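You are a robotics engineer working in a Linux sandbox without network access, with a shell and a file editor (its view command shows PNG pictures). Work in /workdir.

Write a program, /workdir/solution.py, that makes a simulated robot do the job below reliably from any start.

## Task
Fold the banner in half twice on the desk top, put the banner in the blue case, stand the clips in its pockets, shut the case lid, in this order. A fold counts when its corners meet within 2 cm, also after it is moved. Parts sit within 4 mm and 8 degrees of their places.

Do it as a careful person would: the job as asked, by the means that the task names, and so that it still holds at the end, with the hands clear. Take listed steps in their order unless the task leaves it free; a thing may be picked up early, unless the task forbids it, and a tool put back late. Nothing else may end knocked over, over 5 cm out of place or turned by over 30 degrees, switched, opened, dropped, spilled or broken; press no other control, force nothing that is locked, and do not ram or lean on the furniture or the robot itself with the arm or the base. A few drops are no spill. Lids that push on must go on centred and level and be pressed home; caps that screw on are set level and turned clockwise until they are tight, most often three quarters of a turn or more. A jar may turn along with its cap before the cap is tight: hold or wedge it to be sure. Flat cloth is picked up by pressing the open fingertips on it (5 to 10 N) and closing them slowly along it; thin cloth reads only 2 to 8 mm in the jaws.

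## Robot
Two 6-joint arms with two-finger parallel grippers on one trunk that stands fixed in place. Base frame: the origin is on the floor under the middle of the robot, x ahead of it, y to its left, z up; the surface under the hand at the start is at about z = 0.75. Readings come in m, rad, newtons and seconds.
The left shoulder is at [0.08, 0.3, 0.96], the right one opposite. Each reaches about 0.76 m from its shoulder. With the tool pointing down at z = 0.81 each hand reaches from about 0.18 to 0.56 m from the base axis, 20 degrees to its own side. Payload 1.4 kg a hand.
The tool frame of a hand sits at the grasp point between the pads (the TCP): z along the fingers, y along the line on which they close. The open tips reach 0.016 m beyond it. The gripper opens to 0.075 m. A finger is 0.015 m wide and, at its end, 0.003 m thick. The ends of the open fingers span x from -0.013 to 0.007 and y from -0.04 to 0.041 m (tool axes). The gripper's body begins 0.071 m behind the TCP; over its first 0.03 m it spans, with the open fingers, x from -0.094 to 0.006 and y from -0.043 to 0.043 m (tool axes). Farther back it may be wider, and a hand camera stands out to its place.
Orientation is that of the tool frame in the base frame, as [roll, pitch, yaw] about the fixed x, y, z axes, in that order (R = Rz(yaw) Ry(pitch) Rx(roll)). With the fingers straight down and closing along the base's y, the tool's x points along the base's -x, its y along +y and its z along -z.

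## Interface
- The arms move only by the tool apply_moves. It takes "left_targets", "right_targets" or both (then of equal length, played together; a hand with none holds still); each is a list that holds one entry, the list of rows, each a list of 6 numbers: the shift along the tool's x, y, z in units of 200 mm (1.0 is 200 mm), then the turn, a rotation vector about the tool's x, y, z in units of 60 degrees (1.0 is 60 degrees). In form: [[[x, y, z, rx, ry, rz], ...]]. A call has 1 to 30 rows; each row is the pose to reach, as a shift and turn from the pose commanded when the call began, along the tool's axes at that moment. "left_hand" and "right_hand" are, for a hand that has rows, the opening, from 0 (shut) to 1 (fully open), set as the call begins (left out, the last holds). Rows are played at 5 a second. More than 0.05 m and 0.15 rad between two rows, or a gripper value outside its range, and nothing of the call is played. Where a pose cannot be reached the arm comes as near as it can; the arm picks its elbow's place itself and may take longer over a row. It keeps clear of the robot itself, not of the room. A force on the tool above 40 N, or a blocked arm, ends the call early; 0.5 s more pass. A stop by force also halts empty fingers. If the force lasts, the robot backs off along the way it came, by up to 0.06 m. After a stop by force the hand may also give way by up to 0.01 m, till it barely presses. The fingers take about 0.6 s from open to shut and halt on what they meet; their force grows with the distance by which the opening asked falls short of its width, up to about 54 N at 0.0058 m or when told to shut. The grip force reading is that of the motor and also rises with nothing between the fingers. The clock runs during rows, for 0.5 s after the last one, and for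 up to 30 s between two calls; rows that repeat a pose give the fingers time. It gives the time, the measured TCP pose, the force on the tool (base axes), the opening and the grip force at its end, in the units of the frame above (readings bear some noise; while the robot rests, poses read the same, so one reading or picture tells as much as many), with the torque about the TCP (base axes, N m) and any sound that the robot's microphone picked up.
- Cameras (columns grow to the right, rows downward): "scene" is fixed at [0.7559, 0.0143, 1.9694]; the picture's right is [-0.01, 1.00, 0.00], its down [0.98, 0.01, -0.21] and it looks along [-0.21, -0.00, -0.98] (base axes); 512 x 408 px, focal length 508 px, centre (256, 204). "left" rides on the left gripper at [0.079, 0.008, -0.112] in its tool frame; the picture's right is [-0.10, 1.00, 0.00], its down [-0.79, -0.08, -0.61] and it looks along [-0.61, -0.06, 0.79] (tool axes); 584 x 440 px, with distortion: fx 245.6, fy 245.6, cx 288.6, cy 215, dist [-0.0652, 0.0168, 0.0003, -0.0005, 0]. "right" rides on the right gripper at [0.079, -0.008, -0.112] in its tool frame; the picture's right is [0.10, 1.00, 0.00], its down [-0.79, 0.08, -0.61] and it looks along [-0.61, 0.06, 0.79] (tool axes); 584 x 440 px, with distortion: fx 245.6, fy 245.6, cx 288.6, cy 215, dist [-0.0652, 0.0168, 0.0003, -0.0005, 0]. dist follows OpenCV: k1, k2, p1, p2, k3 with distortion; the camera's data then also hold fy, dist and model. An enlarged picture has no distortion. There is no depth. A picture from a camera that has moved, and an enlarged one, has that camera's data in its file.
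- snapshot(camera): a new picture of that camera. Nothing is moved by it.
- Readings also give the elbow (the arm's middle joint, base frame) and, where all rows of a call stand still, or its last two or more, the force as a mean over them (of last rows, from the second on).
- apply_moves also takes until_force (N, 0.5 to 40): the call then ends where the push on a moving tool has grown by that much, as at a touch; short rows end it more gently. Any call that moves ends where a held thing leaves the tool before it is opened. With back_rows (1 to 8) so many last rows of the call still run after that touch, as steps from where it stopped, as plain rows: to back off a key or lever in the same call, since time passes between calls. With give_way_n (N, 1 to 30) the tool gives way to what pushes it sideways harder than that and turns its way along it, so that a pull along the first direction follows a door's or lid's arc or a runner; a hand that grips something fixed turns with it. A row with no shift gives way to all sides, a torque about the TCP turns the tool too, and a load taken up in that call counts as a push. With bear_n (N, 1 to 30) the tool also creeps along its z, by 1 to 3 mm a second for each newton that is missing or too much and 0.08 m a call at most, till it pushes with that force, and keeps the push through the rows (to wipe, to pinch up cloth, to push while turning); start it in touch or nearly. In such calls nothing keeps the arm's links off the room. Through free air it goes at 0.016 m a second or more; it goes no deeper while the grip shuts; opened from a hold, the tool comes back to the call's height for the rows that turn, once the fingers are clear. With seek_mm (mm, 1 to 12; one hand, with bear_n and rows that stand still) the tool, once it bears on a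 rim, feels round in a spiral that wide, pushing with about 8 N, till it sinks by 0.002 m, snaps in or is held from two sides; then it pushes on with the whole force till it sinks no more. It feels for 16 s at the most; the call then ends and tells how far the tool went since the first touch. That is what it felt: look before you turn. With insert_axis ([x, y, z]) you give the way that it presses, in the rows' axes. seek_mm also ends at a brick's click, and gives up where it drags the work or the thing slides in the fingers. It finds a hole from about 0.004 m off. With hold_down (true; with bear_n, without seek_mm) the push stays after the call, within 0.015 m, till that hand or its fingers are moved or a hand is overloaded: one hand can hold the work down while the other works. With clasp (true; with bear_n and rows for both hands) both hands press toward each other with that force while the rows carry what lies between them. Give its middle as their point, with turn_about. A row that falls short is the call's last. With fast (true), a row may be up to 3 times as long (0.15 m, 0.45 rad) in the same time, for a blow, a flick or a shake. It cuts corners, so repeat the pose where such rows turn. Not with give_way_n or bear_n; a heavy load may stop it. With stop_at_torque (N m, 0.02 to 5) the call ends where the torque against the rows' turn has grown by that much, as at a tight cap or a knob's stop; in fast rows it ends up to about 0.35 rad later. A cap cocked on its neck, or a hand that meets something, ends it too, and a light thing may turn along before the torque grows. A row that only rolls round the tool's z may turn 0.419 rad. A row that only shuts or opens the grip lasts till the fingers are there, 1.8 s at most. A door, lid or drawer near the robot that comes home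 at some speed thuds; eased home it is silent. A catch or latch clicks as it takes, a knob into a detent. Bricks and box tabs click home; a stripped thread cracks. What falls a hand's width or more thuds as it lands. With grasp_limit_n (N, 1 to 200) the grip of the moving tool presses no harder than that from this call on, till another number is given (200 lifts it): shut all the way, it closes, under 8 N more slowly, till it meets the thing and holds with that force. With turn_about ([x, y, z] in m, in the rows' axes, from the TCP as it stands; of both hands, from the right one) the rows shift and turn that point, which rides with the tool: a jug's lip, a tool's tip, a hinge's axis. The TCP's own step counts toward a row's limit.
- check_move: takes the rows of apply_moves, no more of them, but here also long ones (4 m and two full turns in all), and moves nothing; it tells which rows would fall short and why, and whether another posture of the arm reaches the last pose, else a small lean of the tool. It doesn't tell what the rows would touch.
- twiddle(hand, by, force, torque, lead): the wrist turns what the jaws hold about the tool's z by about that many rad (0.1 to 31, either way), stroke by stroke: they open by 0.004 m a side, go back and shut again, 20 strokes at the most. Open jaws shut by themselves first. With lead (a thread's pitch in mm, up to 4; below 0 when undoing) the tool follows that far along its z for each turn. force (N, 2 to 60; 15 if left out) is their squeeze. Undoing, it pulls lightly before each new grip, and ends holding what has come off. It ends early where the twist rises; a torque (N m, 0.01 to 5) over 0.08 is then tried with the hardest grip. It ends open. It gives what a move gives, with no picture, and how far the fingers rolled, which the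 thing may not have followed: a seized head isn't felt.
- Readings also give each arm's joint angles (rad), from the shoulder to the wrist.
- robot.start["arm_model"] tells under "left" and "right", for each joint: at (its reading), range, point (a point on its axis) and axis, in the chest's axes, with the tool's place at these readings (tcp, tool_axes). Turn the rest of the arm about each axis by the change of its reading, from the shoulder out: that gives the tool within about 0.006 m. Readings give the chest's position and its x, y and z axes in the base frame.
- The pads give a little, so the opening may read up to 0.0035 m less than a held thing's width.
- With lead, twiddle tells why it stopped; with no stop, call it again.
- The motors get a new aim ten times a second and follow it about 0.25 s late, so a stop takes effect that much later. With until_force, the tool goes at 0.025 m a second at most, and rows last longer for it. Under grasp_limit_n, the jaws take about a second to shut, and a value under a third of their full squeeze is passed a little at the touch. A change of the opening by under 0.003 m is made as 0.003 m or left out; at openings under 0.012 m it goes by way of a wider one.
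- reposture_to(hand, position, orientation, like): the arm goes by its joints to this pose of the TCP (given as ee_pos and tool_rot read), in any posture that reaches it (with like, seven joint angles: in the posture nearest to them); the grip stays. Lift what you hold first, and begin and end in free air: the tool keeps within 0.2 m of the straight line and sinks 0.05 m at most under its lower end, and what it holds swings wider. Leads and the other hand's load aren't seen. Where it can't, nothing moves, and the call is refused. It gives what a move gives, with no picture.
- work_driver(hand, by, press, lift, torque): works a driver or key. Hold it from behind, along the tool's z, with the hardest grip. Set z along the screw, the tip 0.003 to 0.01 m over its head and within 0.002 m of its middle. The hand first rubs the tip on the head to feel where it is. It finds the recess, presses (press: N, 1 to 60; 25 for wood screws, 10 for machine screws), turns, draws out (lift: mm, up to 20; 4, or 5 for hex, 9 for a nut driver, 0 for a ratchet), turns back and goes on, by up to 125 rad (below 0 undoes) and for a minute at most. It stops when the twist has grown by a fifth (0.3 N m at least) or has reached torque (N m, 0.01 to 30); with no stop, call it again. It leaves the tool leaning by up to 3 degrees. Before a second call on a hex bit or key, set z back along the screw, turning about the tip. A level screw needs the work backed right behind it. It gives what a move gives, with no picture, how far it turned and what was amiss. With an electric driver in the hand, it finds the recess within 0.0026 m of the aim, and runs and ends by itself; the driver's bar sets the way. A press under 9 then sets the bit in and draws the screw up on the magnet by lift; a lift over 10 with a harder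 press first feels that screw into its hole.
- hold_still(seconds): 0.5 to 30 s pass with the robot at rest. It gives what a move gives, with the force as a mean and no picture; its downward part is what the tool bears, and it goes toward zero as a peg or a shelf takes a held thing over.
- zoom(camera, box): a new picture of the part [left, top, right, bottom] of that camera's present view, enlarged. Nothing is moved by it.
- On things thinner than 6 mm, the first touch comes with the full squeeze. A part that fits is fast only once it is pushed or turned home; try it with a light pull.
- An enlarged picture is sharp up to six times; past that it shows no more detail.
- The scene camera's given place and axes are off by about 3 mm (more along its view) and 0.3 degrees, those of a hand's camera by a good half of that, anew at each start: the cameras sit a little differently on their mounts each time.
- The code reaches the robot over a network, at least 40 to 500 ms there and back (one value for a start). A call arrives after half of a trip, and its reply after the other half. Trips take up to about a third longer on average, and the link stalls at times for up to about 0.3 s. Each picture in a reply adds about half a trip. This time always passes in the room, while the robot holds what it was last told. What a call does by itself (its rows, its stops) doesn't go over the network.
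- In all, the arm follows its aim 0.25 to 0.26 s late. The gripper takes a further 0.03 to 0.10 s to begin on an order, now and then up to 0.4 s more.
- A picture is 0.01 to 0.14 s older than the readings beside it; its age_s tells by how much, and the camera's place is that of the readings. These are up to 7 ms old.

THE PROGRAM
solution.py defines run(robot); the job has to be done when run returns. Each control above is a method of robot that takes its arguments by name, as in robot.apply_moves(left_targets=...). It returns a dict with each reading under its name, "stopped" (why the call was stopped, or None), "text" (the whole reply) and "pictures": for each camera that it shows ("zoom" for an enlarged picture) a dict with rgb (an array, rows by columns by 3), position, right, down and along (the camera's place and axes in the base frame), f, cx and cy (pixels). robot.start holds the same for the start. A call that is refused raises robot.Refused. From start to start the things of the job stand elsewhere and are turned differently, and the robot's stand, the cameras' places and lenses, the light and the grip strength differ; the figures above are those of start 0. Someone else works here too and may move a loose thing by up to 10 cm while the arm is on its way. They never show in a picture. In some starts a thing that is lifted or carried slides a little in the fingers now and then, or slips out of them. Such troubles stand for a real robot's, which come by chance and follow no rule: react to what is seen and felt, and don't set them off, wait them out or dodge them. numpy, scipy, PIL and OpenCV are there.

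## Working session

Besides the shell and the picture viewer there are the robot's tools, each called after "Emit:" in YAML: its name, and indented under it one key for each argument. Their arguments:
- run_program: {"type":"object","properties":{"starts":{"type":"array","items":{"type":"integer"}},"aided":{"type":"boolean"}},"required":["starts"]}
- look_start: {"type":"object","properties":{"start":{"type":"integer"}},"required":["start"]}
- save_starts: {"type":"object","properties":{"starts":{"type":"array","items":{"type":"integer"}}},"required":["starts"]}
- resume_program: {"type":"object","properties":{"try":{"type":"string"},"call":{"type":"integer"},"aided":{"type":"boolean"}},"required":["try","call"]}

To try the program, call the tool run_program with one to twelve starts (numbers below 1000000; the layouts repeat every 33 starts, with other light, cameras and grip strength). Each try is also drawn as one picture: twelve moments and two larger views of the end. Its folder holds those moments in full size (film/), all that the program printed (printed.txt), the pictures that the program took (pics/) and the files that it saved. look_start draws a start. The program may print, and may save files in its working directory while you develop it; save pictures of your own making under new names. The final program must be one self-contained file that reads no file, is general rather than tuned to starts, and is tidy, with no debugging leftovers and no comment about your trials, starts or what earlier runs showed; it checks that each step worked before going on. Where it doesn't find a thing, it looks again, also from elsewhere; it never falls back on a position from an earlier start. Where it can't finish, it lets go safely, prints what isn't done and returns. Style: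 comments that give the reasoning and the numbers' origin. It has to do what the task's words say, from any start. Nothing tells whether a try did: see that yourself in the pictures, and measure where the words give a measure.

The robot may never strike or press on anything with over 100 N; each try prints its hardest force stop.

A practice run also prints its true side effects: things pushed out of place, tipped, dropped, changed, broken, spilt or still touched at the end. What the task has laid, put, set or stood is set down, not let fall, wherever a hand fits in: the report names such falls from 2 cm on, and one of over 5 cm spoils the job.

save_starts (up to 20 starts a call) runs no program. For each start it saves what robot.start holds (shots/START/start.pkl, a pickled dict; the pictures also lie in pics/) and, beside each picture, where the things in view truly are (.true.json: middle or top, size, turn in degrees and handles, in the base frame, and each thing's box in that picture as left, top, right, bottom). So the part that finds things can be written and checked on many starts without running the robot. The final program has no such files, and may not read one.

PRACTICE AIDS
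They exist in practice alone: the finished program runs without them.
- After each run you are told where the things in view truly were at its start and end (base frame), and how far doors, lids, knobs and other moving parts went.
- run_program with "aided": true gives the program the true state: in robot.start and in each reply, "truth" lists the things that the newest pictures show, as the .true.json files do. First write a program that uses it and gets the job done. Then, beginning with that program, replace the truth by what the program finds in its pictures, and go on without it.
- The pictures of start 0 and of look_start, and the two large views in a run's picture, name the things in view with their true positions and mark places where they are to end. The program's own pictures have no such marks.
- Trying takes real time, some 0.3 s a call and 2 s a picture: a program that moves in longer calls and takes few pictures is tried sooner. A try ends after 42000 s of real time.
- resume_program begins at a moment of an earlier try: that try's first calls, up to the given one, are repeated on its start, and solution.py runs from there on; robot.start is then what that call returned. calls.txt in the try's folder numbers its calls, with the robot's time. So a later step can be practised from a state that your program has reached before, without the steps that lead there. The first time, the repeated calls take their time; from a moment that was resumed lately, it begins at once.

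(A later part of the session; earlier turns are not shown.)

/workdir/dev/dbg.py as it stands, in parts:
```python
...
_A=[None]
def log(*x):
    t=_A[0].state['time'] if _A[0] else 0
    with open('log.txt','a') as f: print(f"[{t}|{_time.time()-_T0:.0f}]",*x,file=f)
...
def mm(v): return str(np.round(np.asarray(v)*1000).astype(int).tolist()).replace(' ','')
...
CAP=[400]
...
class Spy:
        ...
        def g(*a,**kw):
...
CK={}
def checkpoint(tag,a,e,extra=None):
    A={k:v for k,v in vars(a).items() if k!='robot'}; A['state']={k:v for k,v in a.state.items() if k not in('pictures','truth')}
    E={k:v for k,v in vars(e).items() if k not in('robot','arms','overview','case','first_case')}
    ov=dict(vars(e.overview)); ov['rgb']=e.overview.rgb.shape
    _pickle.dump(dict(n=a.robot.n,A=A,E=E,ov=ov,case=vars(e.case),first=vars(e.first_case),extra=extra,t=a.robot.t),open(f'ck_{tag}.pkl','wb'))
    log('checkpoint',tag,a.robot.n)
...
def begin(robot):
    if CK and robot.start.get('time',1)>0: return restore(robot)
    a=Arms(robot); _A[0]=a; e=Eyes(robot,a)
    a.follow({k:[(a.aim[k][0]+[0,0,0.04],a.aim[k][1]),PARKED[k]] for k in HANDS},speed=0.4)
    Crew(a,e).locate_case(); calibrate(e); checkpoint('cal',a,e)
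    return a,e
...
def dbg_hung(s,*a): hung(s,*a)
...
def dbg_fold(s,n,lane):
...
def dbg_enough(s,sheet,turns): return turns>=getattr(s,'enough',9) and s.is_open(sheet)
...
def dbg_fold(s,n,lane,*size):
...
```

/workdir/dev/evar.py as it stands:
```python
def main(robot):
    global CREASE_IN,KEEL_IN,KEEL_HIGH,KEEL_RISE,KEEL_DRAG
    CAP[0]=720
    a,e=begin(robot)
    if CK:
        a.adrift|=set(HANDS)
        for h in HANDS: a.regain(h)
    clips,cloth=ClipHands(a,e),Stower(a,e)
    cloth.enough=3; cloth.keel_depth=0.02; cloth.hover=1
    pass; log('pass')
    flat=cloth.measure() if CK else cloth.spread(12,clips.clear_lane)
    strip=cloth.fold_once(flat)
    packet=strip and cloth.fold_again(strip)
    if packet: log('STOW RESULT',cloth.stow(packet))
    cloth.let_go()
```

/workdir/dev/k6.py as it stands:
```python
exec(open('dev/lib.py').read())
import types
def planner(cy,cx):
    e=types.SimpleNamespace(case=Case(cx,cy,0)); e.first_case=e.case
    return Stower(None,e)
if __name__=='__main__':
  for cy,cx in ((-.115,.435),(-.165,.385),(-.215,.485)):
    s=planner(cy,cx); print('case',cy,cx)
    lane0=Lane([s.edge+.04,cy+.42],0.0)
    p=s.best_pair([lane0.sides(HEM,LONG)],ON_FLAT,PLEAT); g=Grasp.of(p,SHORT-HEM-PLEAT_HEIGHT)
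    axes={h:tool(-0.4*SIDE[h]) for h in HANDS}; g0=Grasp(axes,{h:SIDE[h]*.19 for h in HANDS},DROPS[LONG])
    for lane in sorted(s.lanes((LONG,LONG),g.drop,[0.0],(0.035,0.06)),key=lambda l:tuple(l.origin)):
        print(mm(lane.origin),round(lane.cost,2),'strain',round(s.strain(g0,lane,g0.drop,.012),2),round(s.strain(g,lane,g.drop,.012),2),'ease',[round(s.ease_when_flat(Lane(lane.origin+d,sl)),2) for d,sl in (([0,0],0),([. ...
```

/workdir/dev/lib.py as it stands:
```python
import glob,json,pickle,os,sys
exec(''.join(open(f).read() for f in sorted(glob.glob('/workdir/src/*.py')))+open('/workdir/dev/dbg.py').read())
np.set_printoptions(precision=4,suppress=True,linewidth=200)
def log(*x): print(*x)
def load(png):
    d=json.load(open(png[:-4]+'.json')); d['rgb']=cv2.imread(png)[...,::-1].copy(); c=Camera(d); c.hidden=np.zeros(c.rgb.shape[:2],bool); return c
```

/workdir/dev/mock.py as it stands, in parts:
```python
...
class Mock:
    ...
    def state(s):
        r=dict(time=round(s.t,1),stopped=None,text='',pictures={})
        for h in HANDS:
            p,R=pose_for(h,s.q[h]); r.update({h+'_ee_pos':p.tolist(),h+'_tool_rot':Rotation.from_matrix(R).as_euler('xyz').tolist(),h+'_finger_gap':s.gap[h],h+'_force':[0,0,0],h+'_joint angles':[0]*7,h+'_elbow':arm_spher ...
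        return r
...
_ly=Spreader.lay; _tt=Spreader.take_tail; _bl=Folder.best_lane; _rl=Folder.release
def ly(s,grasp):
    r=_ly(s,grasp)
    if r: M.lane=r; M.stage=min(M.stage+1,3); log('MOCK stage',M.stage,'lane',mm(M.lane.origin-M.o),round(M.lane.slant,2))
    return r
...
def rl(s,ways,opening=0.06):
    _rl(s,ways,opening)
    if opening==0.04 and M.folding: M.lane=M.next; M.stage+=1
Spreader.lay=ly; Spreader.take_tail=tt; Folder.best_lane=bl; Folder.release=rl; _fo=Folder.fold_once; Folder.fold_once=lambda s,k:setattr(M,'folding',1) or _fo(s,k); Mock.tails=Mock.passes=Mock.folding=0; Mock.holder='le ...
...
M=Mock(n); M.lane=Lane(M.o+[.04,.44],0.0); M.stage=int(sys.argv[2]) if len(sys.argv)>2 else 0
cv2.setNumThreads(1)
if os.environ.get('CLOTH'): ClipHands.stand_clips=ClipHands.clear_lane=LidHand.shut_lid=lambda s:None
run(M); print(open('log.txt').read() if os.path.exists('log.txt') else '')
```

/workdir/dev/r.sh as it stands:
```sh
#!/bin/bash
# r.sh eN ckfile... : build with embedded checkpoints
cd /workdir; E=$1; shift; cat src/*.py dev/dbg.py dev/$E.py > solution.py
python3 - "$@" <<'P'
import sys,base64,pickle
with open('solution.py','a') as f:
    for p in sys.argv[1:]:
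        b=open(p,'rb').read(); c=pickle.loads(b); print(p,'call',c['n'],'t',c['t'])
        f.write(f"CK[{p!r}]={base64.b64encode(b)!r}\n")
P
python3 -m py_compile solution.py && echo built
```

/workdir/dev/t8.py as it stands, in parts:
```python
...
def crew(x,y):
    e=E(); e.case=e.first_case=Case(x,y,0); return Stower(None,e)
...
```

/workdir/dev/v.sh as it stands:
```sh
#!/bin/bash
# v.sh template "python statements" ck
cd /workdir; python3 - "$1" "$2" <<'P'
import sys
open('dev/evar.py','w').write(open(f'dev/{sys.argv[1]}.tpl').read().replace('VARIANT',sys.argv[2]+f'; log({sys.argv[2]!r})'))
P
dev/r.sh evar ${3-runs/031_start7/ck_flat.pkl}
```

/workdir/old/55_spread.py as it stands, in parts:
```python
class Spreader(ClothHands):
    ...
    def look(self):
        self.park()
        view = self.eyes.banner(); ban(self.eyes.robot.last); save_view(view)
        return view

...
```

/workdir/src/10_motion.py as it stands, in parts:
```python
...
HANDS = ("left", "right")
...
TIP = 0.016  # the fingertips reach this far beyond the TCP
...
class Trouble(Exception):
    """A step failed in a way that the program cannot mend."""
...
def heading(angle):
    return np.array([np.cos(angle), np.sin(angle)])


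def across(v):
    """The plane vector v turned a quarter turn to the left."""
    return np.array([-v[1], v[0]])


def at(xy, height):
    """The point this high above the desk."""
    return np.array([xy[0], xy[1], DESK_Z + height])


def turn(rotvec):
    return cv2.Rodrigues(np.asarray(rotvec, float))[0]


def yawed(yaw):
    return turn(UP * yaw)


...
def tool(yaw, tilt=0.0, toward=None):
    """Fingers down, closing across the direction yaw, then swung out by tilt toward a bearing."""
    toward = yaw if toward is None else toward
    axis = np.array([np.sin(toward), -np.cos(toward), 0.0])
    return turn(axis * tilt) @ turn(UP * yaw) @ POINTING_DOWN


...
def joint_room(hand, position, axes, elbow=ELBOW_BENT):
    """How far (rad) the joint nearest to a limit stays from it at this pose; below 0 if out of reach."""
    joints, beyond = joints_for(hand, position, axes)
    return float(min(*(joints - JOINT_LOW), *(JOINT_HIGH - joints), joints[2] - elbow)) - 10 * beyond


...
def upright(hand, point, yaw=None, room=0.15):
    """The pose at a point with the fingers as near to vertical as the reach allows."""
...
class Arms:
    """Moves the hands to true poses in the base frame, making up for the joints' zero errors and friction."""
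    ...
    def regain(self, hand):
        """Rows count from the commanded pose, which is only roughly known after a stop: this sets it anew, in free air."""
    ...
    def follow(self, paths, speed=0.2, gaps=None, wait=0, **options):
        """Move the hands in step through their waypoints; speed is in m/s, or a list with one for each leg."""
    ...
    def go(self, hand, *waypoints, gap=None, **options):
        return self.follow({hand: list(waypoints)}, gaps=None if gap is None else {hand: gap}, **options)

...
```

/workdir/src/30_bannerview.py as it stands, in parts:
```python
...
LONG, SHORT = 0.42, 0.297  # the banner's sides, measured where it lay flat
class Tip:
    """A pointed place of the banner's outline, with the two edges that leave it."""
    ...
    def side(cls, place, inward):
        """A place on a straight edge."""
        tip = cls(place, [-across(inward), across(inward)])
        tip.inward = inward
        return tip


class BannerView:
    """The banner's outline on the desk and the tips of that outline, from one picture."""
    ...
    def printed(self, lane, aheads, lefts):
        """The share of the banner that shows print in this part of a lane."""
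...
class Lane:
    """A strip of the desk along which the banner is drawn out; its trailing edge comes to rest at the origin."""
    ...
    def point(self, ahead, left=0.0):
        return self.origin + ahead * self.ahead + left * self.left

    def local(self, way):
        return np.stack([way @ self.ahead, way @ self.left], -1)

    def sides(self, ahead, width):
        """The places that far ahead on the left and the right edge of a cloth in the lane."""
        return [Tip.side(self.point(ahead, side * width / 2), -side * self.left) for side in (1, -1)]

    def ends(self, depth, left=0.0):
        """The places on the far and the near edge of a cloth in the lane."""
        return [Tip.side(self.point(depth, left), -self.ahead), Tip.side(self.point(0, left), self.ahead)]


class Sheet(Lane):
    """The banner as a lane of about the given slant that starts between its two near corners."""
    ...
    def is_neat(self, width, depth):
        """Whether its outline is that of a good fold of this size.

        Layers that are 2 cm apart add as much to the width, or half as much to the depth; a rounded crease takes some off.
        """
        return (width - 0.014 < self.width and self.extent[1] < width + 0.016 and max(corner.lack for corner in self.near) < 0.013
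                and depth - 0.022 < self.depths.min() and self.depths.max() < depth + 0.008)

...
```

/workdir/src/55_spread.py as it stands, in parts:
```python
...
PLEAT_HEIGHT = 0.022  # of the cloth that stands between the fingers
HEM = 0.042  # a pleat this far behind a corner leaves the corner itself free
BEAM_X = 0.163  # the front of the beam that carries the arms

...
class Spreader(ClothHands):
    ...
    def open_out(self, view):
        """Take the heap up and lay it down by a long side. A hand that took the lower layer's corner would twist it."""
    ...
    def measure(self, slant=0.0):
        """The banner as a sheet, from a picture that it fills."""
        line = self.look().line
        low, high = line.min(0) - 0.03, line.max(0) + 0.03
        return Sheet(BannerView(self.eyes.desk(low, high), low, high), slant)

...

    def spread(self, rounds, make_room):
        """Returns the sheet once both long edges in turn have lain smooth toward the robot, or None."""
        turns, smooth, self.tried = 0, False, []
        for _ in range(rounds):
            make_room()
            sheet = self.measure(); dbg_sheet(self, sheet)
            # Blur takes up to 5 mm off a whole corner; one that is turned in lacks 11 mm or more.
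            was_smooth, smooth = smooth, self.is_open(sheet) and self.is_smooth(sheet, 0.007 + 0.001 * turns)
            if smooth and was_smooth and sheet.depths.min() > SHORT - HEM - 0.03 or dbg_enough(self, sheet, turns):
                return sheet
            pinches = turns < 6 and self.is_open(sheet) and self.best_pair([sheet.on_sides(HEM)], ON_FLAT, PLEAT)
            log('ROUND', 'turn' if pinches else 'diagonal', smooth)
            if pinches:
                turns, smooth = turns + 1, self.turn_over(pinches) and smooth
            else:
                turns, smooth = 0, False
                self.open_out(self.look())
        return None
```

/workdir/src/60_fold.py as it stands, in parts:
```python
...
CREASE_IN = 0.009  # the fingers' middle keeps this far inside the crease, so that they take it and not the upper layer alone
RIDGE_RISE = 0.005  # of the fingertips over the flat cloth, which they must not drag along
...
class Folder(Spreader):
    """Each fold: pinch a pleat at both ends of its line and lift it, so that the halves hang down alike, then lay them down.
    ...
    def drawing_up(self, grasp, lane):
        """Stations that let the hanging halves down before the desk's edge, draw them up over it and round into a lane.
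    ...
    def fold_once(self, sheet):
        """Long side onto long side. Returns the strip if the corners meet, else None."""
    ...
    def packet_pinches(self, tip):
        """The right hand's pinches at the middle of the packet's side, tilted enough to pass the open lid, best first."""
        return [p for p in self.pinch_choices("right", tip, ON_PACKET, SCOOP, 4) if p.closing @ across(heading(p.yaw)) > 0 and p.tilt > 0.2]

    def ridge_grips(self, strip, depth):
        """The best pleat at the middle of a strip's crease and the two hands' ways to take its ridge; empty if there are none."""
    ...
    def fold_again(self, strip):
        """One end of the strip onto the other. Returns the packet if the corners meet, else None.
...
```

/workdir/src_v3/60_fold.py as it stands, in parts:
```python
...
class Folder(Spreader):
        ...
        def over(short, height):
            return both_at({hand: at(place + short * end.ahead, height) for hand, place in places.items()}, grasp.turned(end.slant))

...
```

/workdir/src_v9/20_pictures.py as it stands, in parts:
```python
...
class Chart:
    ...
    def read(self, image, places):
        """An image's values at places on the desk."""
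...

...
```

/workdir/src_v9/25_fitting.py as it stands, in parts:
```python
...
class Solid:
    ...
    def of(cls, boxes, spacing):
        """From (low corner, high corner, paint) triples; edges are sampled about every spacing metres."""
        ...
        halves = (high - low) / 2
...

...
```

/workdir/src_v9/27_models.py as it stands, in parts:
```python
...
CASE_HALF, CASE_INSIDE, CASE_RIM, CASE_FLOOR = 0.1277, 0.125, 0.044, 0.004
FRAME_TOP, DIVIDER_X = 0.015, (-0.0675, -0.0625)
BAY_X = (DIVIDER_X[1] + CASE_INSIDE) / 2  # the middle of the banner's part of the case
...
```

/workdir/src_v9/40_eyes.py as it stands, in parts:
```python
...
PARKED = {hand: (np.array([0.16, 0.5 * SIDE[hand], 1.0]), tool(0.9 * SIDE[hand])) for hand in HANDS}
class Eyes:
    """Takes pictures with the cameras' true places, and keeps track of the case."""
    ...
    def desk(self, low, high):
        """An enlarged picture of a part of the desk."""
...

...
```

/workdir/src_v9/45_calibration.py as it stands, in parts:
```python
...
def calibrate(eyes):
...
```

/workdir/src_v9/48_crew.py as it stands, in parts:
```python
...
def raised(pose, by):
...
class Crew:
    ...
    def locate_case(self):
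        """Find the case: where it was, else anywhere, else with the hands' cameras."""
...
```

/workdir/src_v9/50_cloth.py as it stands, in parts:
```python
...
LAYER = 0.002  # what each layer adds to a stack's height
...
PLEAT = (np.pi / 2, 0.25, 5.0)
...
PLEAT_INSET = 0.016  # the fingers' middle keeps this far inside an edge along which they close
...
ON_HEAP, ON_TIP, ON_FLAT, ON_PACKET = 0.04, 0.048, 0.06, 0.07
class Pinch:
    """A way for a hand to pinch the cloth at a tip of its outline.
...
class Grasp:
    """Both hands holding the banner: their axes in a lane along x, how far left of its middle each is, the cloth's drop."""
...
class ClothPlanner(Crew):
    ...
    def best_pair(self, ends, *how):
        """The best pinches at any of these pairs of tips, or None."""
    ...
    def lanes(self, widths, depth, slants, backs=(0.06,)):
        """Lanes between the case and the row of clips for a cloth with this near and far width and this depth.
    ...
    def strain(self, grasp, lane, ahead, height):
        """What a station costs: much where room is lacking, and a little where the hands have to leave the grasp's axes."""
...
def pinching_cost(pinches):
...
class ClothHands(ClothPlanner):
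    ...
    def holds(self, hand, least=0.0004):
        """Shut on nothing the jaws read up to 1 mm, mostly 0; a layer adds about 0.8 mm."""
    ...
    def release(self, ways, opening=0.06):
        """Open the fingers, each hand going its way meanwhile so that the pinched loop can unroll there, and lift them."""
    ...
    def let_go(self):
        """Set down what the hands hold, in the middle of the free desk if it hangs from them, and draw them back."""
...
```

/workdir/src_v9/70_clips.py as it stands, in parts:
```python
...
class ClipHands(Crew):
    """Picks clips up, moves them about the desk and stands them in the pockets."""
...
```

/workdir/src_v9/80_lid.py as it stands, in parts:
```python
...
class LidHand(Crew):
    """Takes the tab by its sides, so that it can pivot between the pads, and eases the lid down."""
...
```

```bash
cd /workdir; cat > src/65_stow.py <<'EOF'
# ---------------------------------------------------------------------------------------------
# Putting the banner in the case
# ---------------------------------------------------------------------------------------------

STOW_HEIGHT = 0.108
TAIL_Y = 0.097  # where the packet's corners come to lie: it is 0.21 m long, in a case of 0.25 m


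class Stower(Folder):
    """Takes the packet by the middle of its crease, all layers together, and draws it into the case."""

    def way_in(self, pinch, tail):
        """Poses that draw the packet over the wall, with this length trailing behind the fingers, and down to the floor.

        The hand stays high till the tail has dropped off the rim: lower, the tail would stand up against the wall and flip over.
        It keeps the tilt of its pinch, as a tilt would steer the cloth aside.
        """
        case = self.case
        axes = yawed(case.yaw) @ turn([0.2, 0, 0]) @ tool(0, pinch.tilt)
        start, rest = case.local(at(pinch.anchor, 0))[1], TAIL_Y - tail
        stations = [(max(start - 0.04, 0.19), 0.075), (0.14, STOW_HEIGHT), (CASE_INSIDE - 0.88 * tail, STOW_HEIGHT),
                    (rest + 0.02, 0.06), (rest + 0.002, 0.028), (rest, CASE_FLOOR + 0.012)]
        return [(case.point([BAY_X, y, height]) - TIP * axes[:, 2], axes) for y, height in stations]

    def draw_in(self, packet):
        """The packet's lane leads toward the case, with the crease ahead."""
        def way_in(pinch):
            return self.way_in(pinch, (pinch.anchor - packet.origin) @ packet.ahead)

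        def lack(pinch):
            return max(0.0, *(0.08 - joint_room("right", *pose) for pose in way_in(pinch)))

        self.locate_case()
        pinch = min(self.packet_pinches(packet.ends(packet.depth)[0]), key=lack, default=None)
        log('STOW', pinch and (mm(pinch.tip.place), pinch.tilt), dbg_print(packet))
        if pinch and self.pinch([pinch]):
            dbg_hung(self, 'lifted')
            stopped = self.arms.go("right", *way_in(pinch), speed=[0.1] * 2 + [0.06] * 4)
            if not stopped and self.holds("right"):
                self.release({"right": -0.8 * across(heading(self.case.yaw))})
        self.let_go()

    def look_at_case(self):
        """The banner in the case and beside it, and its outline in the case's frame."""
        self.locate_case()
        low, high = self.case.place - 0.16, self.case.place + [0.16, 0.28]
        view = BannerView(self.eyes.desk(low, high), low, high, 0.008)
        return view, (view.line - self.case.place) @ yawed(self.case.yaw)[:2, :2]

    def is_stowed(self):
        """Whether the banner lies within the walls and clear of the pockets, with its layers still on one another."""
        view, outline = self.look_at_case()
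        if not view.found:
            return False
        packet = Sheet(view, self.case.yaw - np.pi / 2)
        log('STOWED x', mm([outline[:, 0].min(), outline[:, 0].max()]), 'y', mm([outline[:, 1].min(), outline[:, 1].max()]), dbg_print(packet))
        dbg_fold(self, 3, packet)
        return (outline[:, 0].min() > DIVIDER_X[0] - 0.003 and np.abs(outline).max() < CASE_HALF + 0.003
                and packet.extent[0] > LONG / 2 - 0.045 and abs(packet.extent[1] - SHORT / 2) < 0.02)

    def take_out(self):
        """Lift the banner back onto the desk if any of it is in the case. Returns whether it was."""
        for attempt in range(4):
            view, outline = self.look_at_case()
            if np.abs(outline).max(1).min(initial=1) > CASE_HALF + 0.01:
                return attempt > 0
            # The hand fits in the middle of the bay, and beside the case.
            x, y, _ = np.moveaxis(self.case.local(view.chart.points), -1, 0)
            free = (abs(x - 0.015) < 0.05) & (abs(y) < 0.06) | (abs(x) < 0.08) & (y > CASE_HALF + 0.07)
            depth = ndimage.distance_transform_edt(view.mask) * free
            place, ahead = view.chart.points[np.unravel_index(depth.argmax(), depth.shape)][:2], heading(self.case.yaw)
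            tip = Tip.side(place - PLEAT_INSET * ahead, ahead)
            if depth.max() > 0 and self.pinch([Pinch("right", tip, self.case.yaw, 0.3, ON_TIP, LAYER)], flat=True):
                self.arms.go("right", upright("right", at(place - 0.05 * ahead, 0.36), self.case.yaw))
            self.let_go()
        raise Trouble("the banner lies badly in the case and would not come out")

    def stow(self, packet):
        """Returns whether the packet is in the case. If it is not, the banner is on the desk."""
        for _ in range(3):
            self.draw_in(packet)
            if self.is_stowed():
                return True
            packet = not self.take_out() and self.measure(packet.slant)
            if not (packet and packet.is_neat(SHORT / 2, LONG / 2)):
                break
        return False

    def pack(self, make_room):
        """Spread, fold twice and stow. Whichever of these goes wrong, the banner is spread out anew."""
        while True:
            strip = self.fold_once(self.spread(make_room))
            packet = strip and self.fold_again(strip)
            if packet and self.stow(packet):
                return
EOF
cat > src/90_run.py <<'EOF'
# ---------------------------------------------------------------------------------------------
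# The job
# ---------------------------------------------------------------------------------------------


def get_ready(crew):
    """Clear the scene camera's view, find the case, and learn from it how far off arms and cameras are."""
    arms = crew.arms
    arms.follow({hand: [raised(arms.aim[hand], 0.04), PARKED[hand]] for hand in HANDS}, 0.4)
    crew.locate_case()
    calibrate(crew.eyes)


def run(robot):
    arms = Arms(robot)
    eyes = Eyes(robot, arms)
    cloth, clips, lid = Stower(arms, eyes), ClipHands(arms, eyes), LidHand(arms, eyes)
    steps = [("find the case", lambda: get_ready(cloth)),
             ("fold the banner twice and put it in the case", lambda: cloth.pack(clips.clear_lane)),
             ("stand the clips in the pockets", clips.stand_clips),
             ("shut the lid", lid.shut_lid)]
    for number, (_, step) in enumerate(steps):
        try:
            step()
        except (Trouble, robot.Refused) as trouble:
            print(f"Stopped, as {trouble}. Not done: " + "; ".join(name for name, _ in steps[number:]) + ".")
            with suppress(Trouble, robot.Refused):
                if eyes.case:
                    cloth.let_go()
            return
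    print("The banner is folded and in the case, the clips stand in the pockets, and the lid is shut.")
EOF
python3 - <<'EOF'
p='/workdir/src/55_spread.py'; s=open(p).read()
s=s.replace('''    def spread(self, rounds, make_room):
        """Returns the sheet once both long edges in turn have lain smooth toward the robot, or None."""
        turns, smooth, self.tried = 0, False, []
        for _ in range(rounds):
''','''    def spread(self, make_room):
        """Returns the sheet once both long edges in turn have lain smooth toward the robot."""
        turns, smooth, self.tried = 0, False, []
        while self.arms.state["time"] < PATIENCE:
''').replace(" or dbg_enough(self, sheet, turns)","").replace('''                self.open_out(self.look())
        return None
''','''                self.open_out(self.look())
        raise Trouble("the banner would not lie or fold neatly")
''').replace('''BEAM_X = 0.163''','''PATIENCE = 1800  # seconds after which the banner is given up; spreading and folding it once take about 400
BEAM_X = 0.163''')
open(p,'w').write(s)
p='/workdir/dev/dbg.py'; s=open(p).read()
s="_job=run\n"+s+'''
def dbg_print(p): return [round(float(p.view.printed(p,(a,a+.04),(-.06,.06))),2) for a in (0,.04,.08,.12,.16)]
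_ai=Arms.__init__
def _ai2(s,r): _A[0]=None; _ai(s,r); _A[0]=s
Arms.__init__=_ai2
_f1=Folder.fold_once
def _f2(s,k): checkpoint(f'flat_{s.arms.robot.n}',s.arms,s.eyes); return _f1(s,k)
Folder.fold_once=_f2
_sc=ClipHands.stand_clips
def _sc2(s): checkpoint('stowed',s.arms,s.eyes); _sc(s); checkpoint('clips',s.arms,s.eyes)
ClipHands.stand_clips=_sc2
print=lambda *x:log(*x)
'''
open(p,'w').write(s)
open('/workdir/dev/e25.tpl','w').write('''def main(robot):
    global CREASE_IN,RIDGE_RISE
    CAP[0]=720
    a,e=begin(robot)
    if CK:
        a.adrift|=set(HANDS)
        for h in HANDS: a.regain(h)
    clips,cloth=ClipHands(a,e),Stower(a,e)
    VARIANT
    flat=cloth.measure() if CK else cloth.spread(clips.clear_lane)
    strip=cloth.fold_once(flat)
    packet=strip and cloth.fold_again(strip)
    if packet: log('STOW RESULT',cloth.stow(packet))
    cloth.let_go()
''')
open('/workdir/dev/e26.py','w').write('''def main(robot):
    CAP[0]=760
    _job(robot)
''')
p='/workdir/dev/mock.py'; s=open(p).read()
s=s.replace("def ly(s,grasp):\n    r=_ly(s,grasp)","def ly(s,grasp,k):\n    r=_ly(s,grasp,k)").replace("if opening==0.04 and M.folding:","if opening==0.04 and M.folding and len(ways)==2:")
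s=s.replace("run(M); print(open","run(M); sys.stdout.write(open")
open(p,'w').write(s)
EOF
dev/v.sh e25 "pass" ""; time CLOTH=1 python3 dev/mock.py 7 3 | grep -v "floor\|MOCK low" | cut -c1-200 | tail -60
```

```text
builtTraceback (most recent call last):
  File "<string>", line 2591, in run
  File "<string>", line 2775, in main
  File "<string>", line 2626, in begin
  File "<string>", line 1301, in locate_case
  File "<string>", line 1027, in find_case
  File "<string>", line 1037, in check_case
  File "<string>", line 2537, in log
TypeError: <lambda>() got an unexpected keyword argument 'file'

During handling of the above exception, another exception occurred:

Traceback (most recent call last):
  File "/workdir/dev/mock.py", line 126, in <module>
    run(M); sys.stdout.write(open('log.txt').read() if os.path.exists('log.txt') else '')
    ~~~^^^
  File "<string>", line 2593, in run
  File "<string>", line 2537, in log
TypeError: <lambda>() got an unexpected keyword argument 'file'

real	0m3.615s
user	0m2.623s
sys	0m0.354s
```

```bash
cd /workdir; sed -i "s/^print=lambda \*x:log(\*x)$//" dev/dbg.py; dev/v.sh e25 "pass" ""; time CLOTH=1 python3 dev/mock.py 7 3 | grep -v "floor\|MOCK low" | cut -c1-200 | tail -60
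```

```text
built
[481.6|43] pinch r [336,-102] ang 180 yaw 90 tilt 0.0 askew 90  press -0,-0,-20 shut -0,-0,-20 up 1,1,23 gap 0.002
[485.4|44] taut 372
[485.4|44]    taut ['[48,56,41,29]', '[29,41,60,53]']
[485.4|44] lane [295,108] 0.0 cost 1.2
[491.2|44]    shaken [[3,-40,-31],[29,-40,-31],[29,2,-31],[3,2,-31]] [255,418,255,418]
[499.0|44] MOCK stage 3 lane [35,423] 0.0
[506.0|45] sheet [296,108] -0.01 w 420 d [257,258,257,257,257] ext [261,422] corners [('13', 93), ('2', 89)] A 0.108
[506.0|45]   TRUE 3:[-4,209,4] 0:[1,-209,4] 2:[251,212,4] 1:[256,-206,4]
[506.0|45] ROUND diagonal False
[516.3|47] pinch l [549,316] ang 93 yaw -55 tilt 0.0 askew 11  press -0,0,-20 shut 21,-1,-24 up 20,-1,22 gap 0.002
[524.7|47]    single ['[53,55,71,69]']
[527.8|47] trailing r exp [380,-85] off [-85,-17] from holder 375 1.6
[537.3|47] pinch r [295,-102] ang 86 yaw -44 tilt 0.0 askew 0  press 0,-0,-20 shut 23,0,-21 up 22,0,23 gap 0.002
[543.7|48] taut 372
[543.7|48]    taut ['[50,58,44,34]', '[34,44,62,56]']
[554.5|48]    single ['[57,58,60,58]']
[570.9|49] sheet [296,108] -0.01 w 420 d [257,258,257,257,257] ext [261,422] corners [('13', 93), ('2', 89)] A 0.108
[570.9|49]   TRUE 3:[-4,209,4] 0:[1,-209,4] 2:[251,212,4] 1:[256,-206,4]
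[570.9|49] ROUND turn False
[581.4|50] pinch l [341,317] ang 180 yaw 89 tilt 0.0 askew 90  press 0,0,-20 shut 0,0,-20 up -2,-0,23 gap 0.002
[581.4|50] pinch r [336,-102] ang 180 yaw 90 tilt 0.0 askew 90  press -0,-0,-20 shut -0,-0,-20 up 1,1,23 gap 0.002
[585.2|51] taut 372
[585.2|51]    taut ['[48,56,41,29]', '[29,41,60,53]']
[585.2|51] lane [295,108] 0.0 cost 1.2
[591.0|51]    shaken [[3,-40,-31],[29,-40,-31],[29,2,-31],[3,2,-31]] [255,418,255,418]
[598.8|51] MOCK stage 3 lane [35,423] 0.0
[605.8|52] sheet [296,108] -0.01 w 420 d [257,258,257,257,257] ext [261,422] corners [('13', 93), ('2', 89)] A 0.108
[605.8|52]   TRUE 3:[-4,209,4] 0:[1,-209,4] 2:[251,212,4] 1:[256,-206,4]
[605.8|52] ROUND turn False
[616.3|52] pinch l [341,317] ang 180 yaw 89 tilt 0.0 askew 90  press 0,0,-20 shut 0,0,-20 up -2,-0,23 gap 0.002
[616.3|52] pinch r [336,-102] ang 180 yaw 90 tilt 0.0 askew 90  press -0,-0,-20 shut -0,-0,-20 up 1,1,23 gap 0.002
[620.1|53] taut 372
[620.1|53]    taut ['[48,56,41,29]', '[29,41,60,53]']
[620.1|53] lane [295,108] 0.0 cost 1.2
[625.9|54]    shaken [[3,-40,-31],[29,-40,-31],[29,2,-31],[3,2,-31]] [255,418,255,418]
[633.7|54] MOCK stage 3 lane [35,423] 0.0
[640.7|54] sheet [296,108] -0.01 w 420 d [257,258,257,257,257] ext [261,422] corners [('13', 93), ('2', 89)] A 0.108
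[640.7|54]   TRUE 3:[-4,209,4] 0:[1,-209,4] 2:[251,212,4] 1:[256,-206,4]
[640.7|54] ROUND turn False
[651.2|54] pinch l [341,317] ang 180 yaw 89 tilt 0.0 askew 90  press 0,0,-20 shut 0,0,-20 up -2,-0,23 gap 0.002
[651.2|55] pinch r [336,-102] ang 180 yaw 90 tilt 0.0 askew 90  press -0,-0,-20 shut -0,-0,-20 up 1,1,23 gap 0.002
[655.0|56] taut 372
[655.0|56]    taut ['[48,56,41,29]', '[29,41,60,53]']
[655.0|56] lane [295,108] 0.0 cost 1.2
[660.8|56]    shaken [[3,-40,-31],[29,-40,-31],[29,2,-31],[3,2,-31]] [255,418,255,418]
[668.6|56] MOCK stage 3 lane [35,423] 0.0
[675.6|57] sheet [296,108] -0.01 w 420 d [257,258,257,257,257] ext [261,422] corners [('13', 93), ('2', 89)] A 0.108
[675.6|57]   TRUE 3:[-4,209,4] 0:[1,-209,4] 2:[251,212,4] 1:[256,-206,4]
[675.6|57] ROUND turn False
[686.1|57] pinch l [341,317] ang 180 yaw 89 tilt 0.0 askew 90  press 0,0,-20 shut 0,0,-20 up -2,-0,23 gap 0.002
[686.1|57] pinch r [336,-102] ang 180 yaw 90 tilt 0.0 askew 90  press -0,-0,-20 shut -0,-0,-20 up 1,1,23 gap 0.002
[689.9|58] taut 372
[689.9|58]    taut ['[48,56,41,29]', '[29,41,60,53]']
[689.9|58] lane [295,108] 0.0 cost 1.2
[695.7|58]    shaken [[3,-40,-31],[29,-40,-31],[29,2,-31],[3,2,-31]] [255,418,255,418]
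[703.5|59] MOCK stage 3 lane [35,423] 0.0
[710.5|59] sheet [296,108] -0.01 w 420 d [257,258,257,257,257] ext [261,422] corners [('13', 93), ('2', 89)] A 0.108
[710.5|59]   TRUE 3:[-4,209,4] 0:[1,-209,4] 2:[251,212,4] 1:[256,-206,4]
[710.5|59] ROUND turn False
[719.7|59] TIME UP
real	1m0.583s
user	0m55.578s
sys	0m2.066s
```

```bash
cd /workdir; sed -i "s/^if os.environ.get('CLOTH'): /if os.environ.get('CLOTH'): M.clips=[]; /" dev/mock.py; dev/v.sh e25 "CAP[0]=260" ""; time CLOTH=1 python3 dev/mock.py 7 3 | grep -v "floor\|MOCK low" | cut -c1-200 | tail -42
```

```text
built
[36.6|7] taut 372
[36.6|7]    taut ['[47,55,41,30]', '[29,41,62,55]']
[36.6|10] lane [295,108] 0.0 cost 1.2
[42.4|11]    shaken [[4,-38,-31],[29,-38,-31],[29,4,-31],[4,4,-31]] [255,418,255,418]
[50.2|11] MOCK stage 3 lane [35,423] 0.0
[57.2|11] sheet [294,108] -0.0 w 420 d [257,257,257,257,257] ext [258,421] corners [('2', 89), ('2', 89)] A 0.108
[57.2|11]   TRUE 3:[1,209,4] 0:[1,-209,4] 2:[256,209,4] 1:[256,-209,4]
[57.2|11] checkpoint flat_43 43
[57.2|15] plan ([('[443,316]', -90, 0), ('[443,-102]', 89, 0)], '[350,168]') 10.4
[67.7|15] pinch l [443,316] ang 180 yaw -90 tilt 0.0 askew 90  press -0,0,-20 shut -0,0,-20 up 2,-0,23 gap 0.002
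[67.7|15] pinch r [443,-102] ang 180 yaw 89 tilt 0.0 askew 90  press 0,0,-20 shut 0,0,-20 up -1,-1,22 gap 0.002
[74.2|16]    still [[84,-269,-162],[339,-269,-162],[339,149,-162],[84,149,-162]] span 380
[79.1|16]    down [[-181,-270,-10],[74,-270,-10],[74,148,-10],[-181,148,-10]] span 380
[86.3|17] sheet [349,168] -0.0 w 421 d [149,148,149,149,149] ext [150,423] corners [('1', 90), ('2', 90)] A 0.063
[86.3|17] FOLD1 true 0 True top-bottom l,r ['[0,0,0]', '[0,0,0]'] [[1,-210,4],[1,-210,4],[0,210,4],[0,210,4]]
[86.3|17] checkpoint fold1_64 64
[86.3|19] plan [486,167] 0 [367,168] [(0, -0.75), (np.float64(0.75), 0.0)] [404,292] -1.5 1.6
[96.0|19] pinch l [505,167] ang 180 yaw -0 tilt 0.0 askew 90  press 0,0,-20 shut 0,0,-20 up -0,-1,22 gap 0.002
[102.9|19]   keel ridge [[1,-210,4],[1,-210,4],[0,210,4],[0,210,4]] [0.04, 0.04]
[107.5|20]    hover r [0,0,0]
[117.8|20]    risen -21 [0,0,-1]
[120.7|20]    shut [0,0,-1] 0.002
[120.7|20]   keel right [[1,-210,4],[1,-210,4],[0,210,4],[0,210,4]] [0.04, 0.002]
[123.8|20]    hover l [1,1,2]
[134.1|20]    risen -19 [0,0,0]
[137.0|21]    shut [-1,0,1] 0.002
[137.0|21]   keel left [[1,-210,4],[1,-210,4],[0,210,4],[0,210,4]] [0.002, 0.002]
[147.9|21]    still [[140,-434,-223],[140,-434,-223],[140,-14,-223],[140,-14,-223]] span 118
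[163.4|21]    down [[143,-77,-9],[143,-77,-9],[-276,-48,-9],[-276,-48,-9]] span 118
[170.2|22] sheet [404,292] -1.5 w 147 d [206,206,206,205,205] ext [206,149] corners [('1', 90), ('1', 90)] A 0.031
[170.2|22] FOLD2 true 0 True [[0,-74,4],[0,-74,4],[0,-74,4],[0,-74,4]]
[170.2|22] checkpoint fold2_131 131
[170.2|22] case [435,-315] [ -0. 105.] 1.0
[170.2|22] STOW ('[419,87]', 0.45) [0.0, 0.0, 0.0, 0.0, 0.0]
[180.9|22] pinch r [419,87] ang 180 yaw 4 tilt 0.5 askew 0  press 0,-0,-20 shut 35,-1,-20 up 33,0,22 gap 0.002
[180.9|23]    lifted [[23,-92,-25],[23,-92,-25],[23,-92,-25],[23,-92,-25]] [0,0,0,0]
[196.7|23] case [435,-315] [ -0. 105.] 0.92
[196.7|23] sheet [466,-212] -1.57 w 150 d [201,200,201,200,200] ext [201,152] corners [('1', 90), ('2', 90)] A 0.03
[196.7|23] STOWED x [-45,107] y [-97,104] [0.0, 0.0, 0.0, 0.0, 0.0]
[196.7|23] FOLD3 true 0 () [[203,-74,4],[203,-74,4],[203,-74,4],[203,-74,4]]
[196.7|23] checkpoint fold3_149 149
[196.7|23] STOW RESULT True
real	0m24.295s
user	0m22.457s
sys	0m0.700s
```

```bash
cd /workdir; cat > dev/k7.py <<'EOF'
exec(open('dev/k6.py').read().split("if __name__")[0])
import time
def desc(g): return '-' if not g else f"{g[0].tilt:g}|"+'/'.join(f"{k.tilt:.2g},{abs(np.arcsin(k.axes[2,1])):.2g}" for k in g[:0:-1]).replace('0.','.')
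for cy,cx in eval(sys.argv[1]):
    s=planner(cy,cx); print('case',cy,cx)
    lane0=Lane([max(s.edge,.23)+.035,cy+.42],0.0)
    p=s.best_pair([lane0.sides(SHORT/2,LONG)],ON_FLAT,PLEAT); g=Grasp.of(p,SHORT/2-PLEAT_HEIGHT); print([(round(q.yaw,2),q.tilt) for q in p])
    for lane in sorted(s.lanes((LONG,LONG),SHORT/2,[0.0],(0.035,0.06,.09,.12)),key=lambda l:tuple(l.origin)):
        st=s.drawing_up(g,lane)
        G=[s.ridge_grips(Lane(lane.origin+o,0.0),SHORT/2) for o in (-.01,0,.01)]
        print(mm(lane.origin),round(lane.cost,2),'strain',[round(s.strain(g,*k),1) for k in st],[f'{pinching_cost(k):.1f} '+desc(k) for k in G])
EOF
python3 dev/k7.py "[(-.315,.435),(-.265,.385)]" | sed 's/np.float64//g'
```

```text
case -0.315 0.435
[((1.57), 0), ((1.57), 0)]
[295,48] 0.66 strain [(0.0), (8.9), (0.0), (0.0), (0.0), (0.0), (0.0)] ['2.3 0|-.3,.3/0,.6', '1.8 0|-.3,.6/.15,.3', '1.4 0|-.3,.6/.3,.15']
[295,78] 0.3 strain [(0.0), (9.0), (0.0), (0.0), (0.0), (0.0), (0.0)] ['2.3 0|-.3,.3/0,.6', '1.8 0|-.3,.6/.15,.3', '1.4 0|-.3,.6/.3,.15']
[295,108] 0.0 strain [(0.0), (9.0), (0.0), (0.0), (0.0), (0.0), (0.0)] ['2.3 0|-.3,.3/0,.6', '1.8 0|-.3,.6/.15,.3', '1.4 0|-.3,.6/.3,.15']
[295,138] 0.0 strain [(0.0), (9.0), (0.0), (0.0), (0.0), (0.0), (0.0)] ['2.3 0|-.3,.3/0,.6', '1.8 0|-.3,.6/.15,.3', '1.4 0|-.3,.6/.3,.15']
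[295,168] 0.0 strain [(0.0), (9.0), (0.0), (0.0), (0.0), (0.0), (0.0)] ['2.3 0|-.3,.3/0,.6', '1.7 0|-.3,.6/.15,.3', '1.6 0|-.3,.45/.3,.3']
[320,48] 0.66 strain [(0.0), (8.9), (0.0), (0.0), (0.0), (0.0), (0.0)] ['1.4 0|-.3,.6/.3,.15', '1.8 0|-.15,.6/.3,.3', '1.0 0|-.15,.6/.6,0']
[320,78] 0.3 strain [(0.0), (9.0), (0.0), (0.0), (0.0), (0.0), (0.0)] ['1.4 0|-.3,.6/.3,.15', '1.8 0|-.15,.6/.3,.3', '1.0 0|-.15,.6/.6,0']
[320,108] 0.0 strain [(0.0), (9.0), (0.0), (0.0), (0.0), (0.0), (0.0)] ['1.4 0|-.3,.6/.3,.15', '1.4 0|-.3,.6/.3,.15', '1.0 0|-.15,.6/.6,0']
[320,138] 0.0 strain [(0.0), (9.0), (0.0), (0.0), (0.0), (0.0), (0.0)] ['1.4 0|-.3,.6/.3,.15', '1.7 0|-.3,.45/.3,.3', '1.0 0|-.15,.6/.6,0']
[320,168] 0.0 strain [(0.0), (9.0), (0.0), (0.0), (0.0), (0.0), (0.0)] ['1.4 0|-.3,.6/.3,.15', '1.7 0|-.3,.45/.3,.3', '1.0 0|-.15,.6/.6,0']
[350,48] 0.66 strain [(0.0), (8.9), (0.0), (0.0), (0.0), (0.0), (0.0)] ['1.2 0.15|-.15,.45/.75,0', '1.3 0.15|-.15,.6/.6,0', '1.4 0.15|0,.75/.75,0']
[350,78] 0.3 strain [(0.0), (9.0), (0.0), (0.0), (0.0), (0.0), (0.0)] ['1.2 0.15|-.15,.45/.75,0', '1.2 0.15|-.15,.45/.75,0', '1.4 0.15|0,.75/.75,0']
[350,108] 0.0 strain [(0.0), (9.0), (0.0), (0.0), (0.0), (0.0), (0.0)] ['0.7 0|-.15,.3/.75,0', '0.9 0|-.15,.45/.75,0', '1.1 0|0,.75/.75,0']
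[350,138] 0.0 strain [(0.0), (9.0), (0.0), (0.0), (0.0), (0.0), (0.0)] ['0.7 0|-.15,.3/.75,0', '0.9 0|-.15,.45/.75,0', '1.1 0|0,.75/.75,0']
[350,168] 0.0 strain [(0.0), (9.0), (0.0), (0.0), (0.0), (0.0), (0.1)] ['0.7 0|-.15,.3/.75,0', '1.1 0|0,.75/.75,0', '1.1 0|0,.75/.75,0']
[380,48] 0.66 strain [(0.0), (8.9), (0.0), (0.0), (0.0), (0.0), (0.0)] ['1.8 0.3|0,.75/.75,0', '1.7 0.3|0,.75/.75,0', '1.7 0.3|0,.75/.75,0']
[380,78] 0.3 strain [(0.0), (9.0), (0.0), (0.0), (0.0), (0.0), (0.0)] ['1.4 0.15|0,.75/.75,0', '1.4 0.15|0,.75/.75,0', '1.7 0.3|0,.75/.75,0']
[380,108] 0.0 strain [(0.0), (9.0), (0.0), (0.0), (0.0), (0.0), (0.0)] ['1.4 0.15|0,.75/.75,0', '1.4 0.15|0,.75/.75,0', '1.4 0.15|0,.75/.75,0']
[380,138] 0.0 strain [(0.0), (9.0), (0.0), (0.0), (0.0), (0.1), (0.1)] ['1.4 0.15|0,.75/.75,0', '1.4 0.15|0,.75/.75,0', '1.4 0.15|0,.75/.75,0']
[380,168] 0.0 strain [(0.0), (9.0), (0.0), (0.0), (0.0), (0.2), (0.2)] ['1.1 0|0,.75/.75,0', '1.4 0.15|0,.75/.75,0', '1.7 0.15|0,.6/.75,.15']
case -0.265 0.385
[((1.57), 0), ((1.57), 0)]
[265,98] 0.66 strain [(0.0), (10.8), (0.0), (0.0), (0.0), (0.0), (0.0)] ['10.0 -', '10.0 -', '2.3 0|-.3,.3/0,.6']
[265,128] 0.3 strain [(0.0), (10.8), (0.0), (0.0), (0.0), (0.0), (0.0)] ['10.0 -', '10.0 -', '2.3 0|-.3,.3/0,.6']
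[265,158] 0.0 strain [(0.0), (10.8), (0.0), (0.0), (0.0), (0.0), (0.0)] ['10.0 -', '10.0 -', '2.0 0|-.3,.45/0,.45']
[265,188] 0.0 strain [(0.0), (10.8), (0.0), (0.0), (0.0), (0.0), (0.0)] ['10.0 -', '10.0 -', '2.0 0|-.3,.45/0,.45']
[265,218] 0.0 strain [(0.0), (10.8), (0.0), (0.0), (0.0), (0.0), (0.0)] ['10.0 -', '10.0 -', '2.0 0|-.3,.45/0,.45']
[290,98] 0.66 strain [(0.0), (10.8), (0.0), (0.0), (0.0), (0.0), (0.0)] ['2.3 0|-.3,.3/0,.6', '1.8 0|-.3,.6/.15,.3', '1.8 0|-.3,.6/.15,.3']
[290,128] 0.3 strain [(0.0), (10.8), (0.0), (0.0), (0.0), (0.0), (0.0)] ['2.3 0|-.3,.3/0,.6', '1.8 0|-.3,.6/.15,.3', '1.8 0|-.3,.6/.15,.3']
[290,158] 0.0 strain [(0.0), (10.8), (0.0), (0.0), (0.0), (0.0), (0.0)] ['2.3 0|-.3,.3/0,.6', '1.8 0|-.3,.6/.15,.3', '1.7 0|-.3,.6/.15,.3']
[290,188] 0.0 strain [(0.0), (10.8), (0.0), (0.0), (0.0), (0.0), (0.0)] ['2.0 0|-.3,.45/0,.45', '1.7 0|-.3,.6/.15,.3', '1.7 0|-.3,.6/.15,.3']
[290,218] 0.0 strain [(0.0), (10.8), (0.0), (0.0), (0.0), (0.0), (0.0)] ['2.0 0|-.3,.45/0,.45', '1.7 0|-.3,.6/.15,.3', '1.9 0|-.3,.3/.15,.45']
[320,98] 0.66 strain [(0.0), (10.8), (0.0), (0.0), (0.0), (0.0), (0.0)] ['1.4 0|-.3,.6/.3,.15', '1.4 0|-.3,.6/.3,.15', '1.0 0|-.15,.6/.6,0']
[320,128] 0.3 strain [(0.0), (10.8), (0.0), (0.0), (0.0), (0.0), (0.0)] ['1.4 0|-.3,.6/.3,.15', '1.4 0|-.3,.6/.3,.15', '1.0 0|-.15,.6/.6,0']
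[320,158] 0.0 strain [(0.0), (10.8), (0.0), (0.0), (0.0), (0.0), (0.0)] ['1.4 0|-.3,.6/.3,.15', '1.7 0|-.3,.45/.3,.3', '1.0 0|-.15,.6/.6,0']
[320,188] 0.0 strain [(0.0), (10.8), (0.0), (0.0), (0.0), (0.0), (0.0)] ['1.6 0|-.3,.45/.3,.3', '1.7 0|-.15,.6/.3,.3', '1.2 0|-.15,.45/.6,.15']
[320,218] 0.0 strain [(0.0), (10.8), (0.0), (0.0), (0.0), (0.1), (0.1)] ['1.6 0|-.3,.45/.3,.3', '1.7 0|-.15,.6/.3,.3', '1.5 0|-.15,.3/.6,.3']
[350,98] 0.66 strain [(0.0), (10.8), (0.0), (0.0), (0.0), (0.0), (0.0)] ['0.8 0|-.15,.3/.75,0', '0.9 0|-.15,.45/.75,0', '1.4 0.15|0,.75/.75,0']
[350,128] 0.3 strain [(0.0), (10.8), (0.0), (0.0), (0.0), (0.0), (0.0)] ['0.7 0|-.15,.3/.75,0', '0.9 0|-.15,.45/.75,0', '1.1 0|0,.75/.75,0']
[350,158] 0.0 strain [(0.0), (10.8), (0.0), (0.0), (0.0), (0.0), (0.0)] ['0.7 0|-.15,.3/.75,0', '1.0 0|-.15,.6/.75,0', '1.1 0|0,.75/.75,0']
[350,188] 0.0 strain [(0.0), (10.8), (0.0), (0.0), (0.0), (0.1), (0.1)] ['0.7 0|-.15,.3/.75,0', '1.1 0|0,.75/.75,0', '1.1 0|0,.75/.75,0']
[350,218] 0.0 strain [(0.0), (10.8), (0.0), (0.0), (0.0), (0.2), (0.2)] ['1.0 0|-.15,.15/.75,.15', '1.4 0|0,.6/.75,.15', '1.4 0|0,.6/.75,.15']
```

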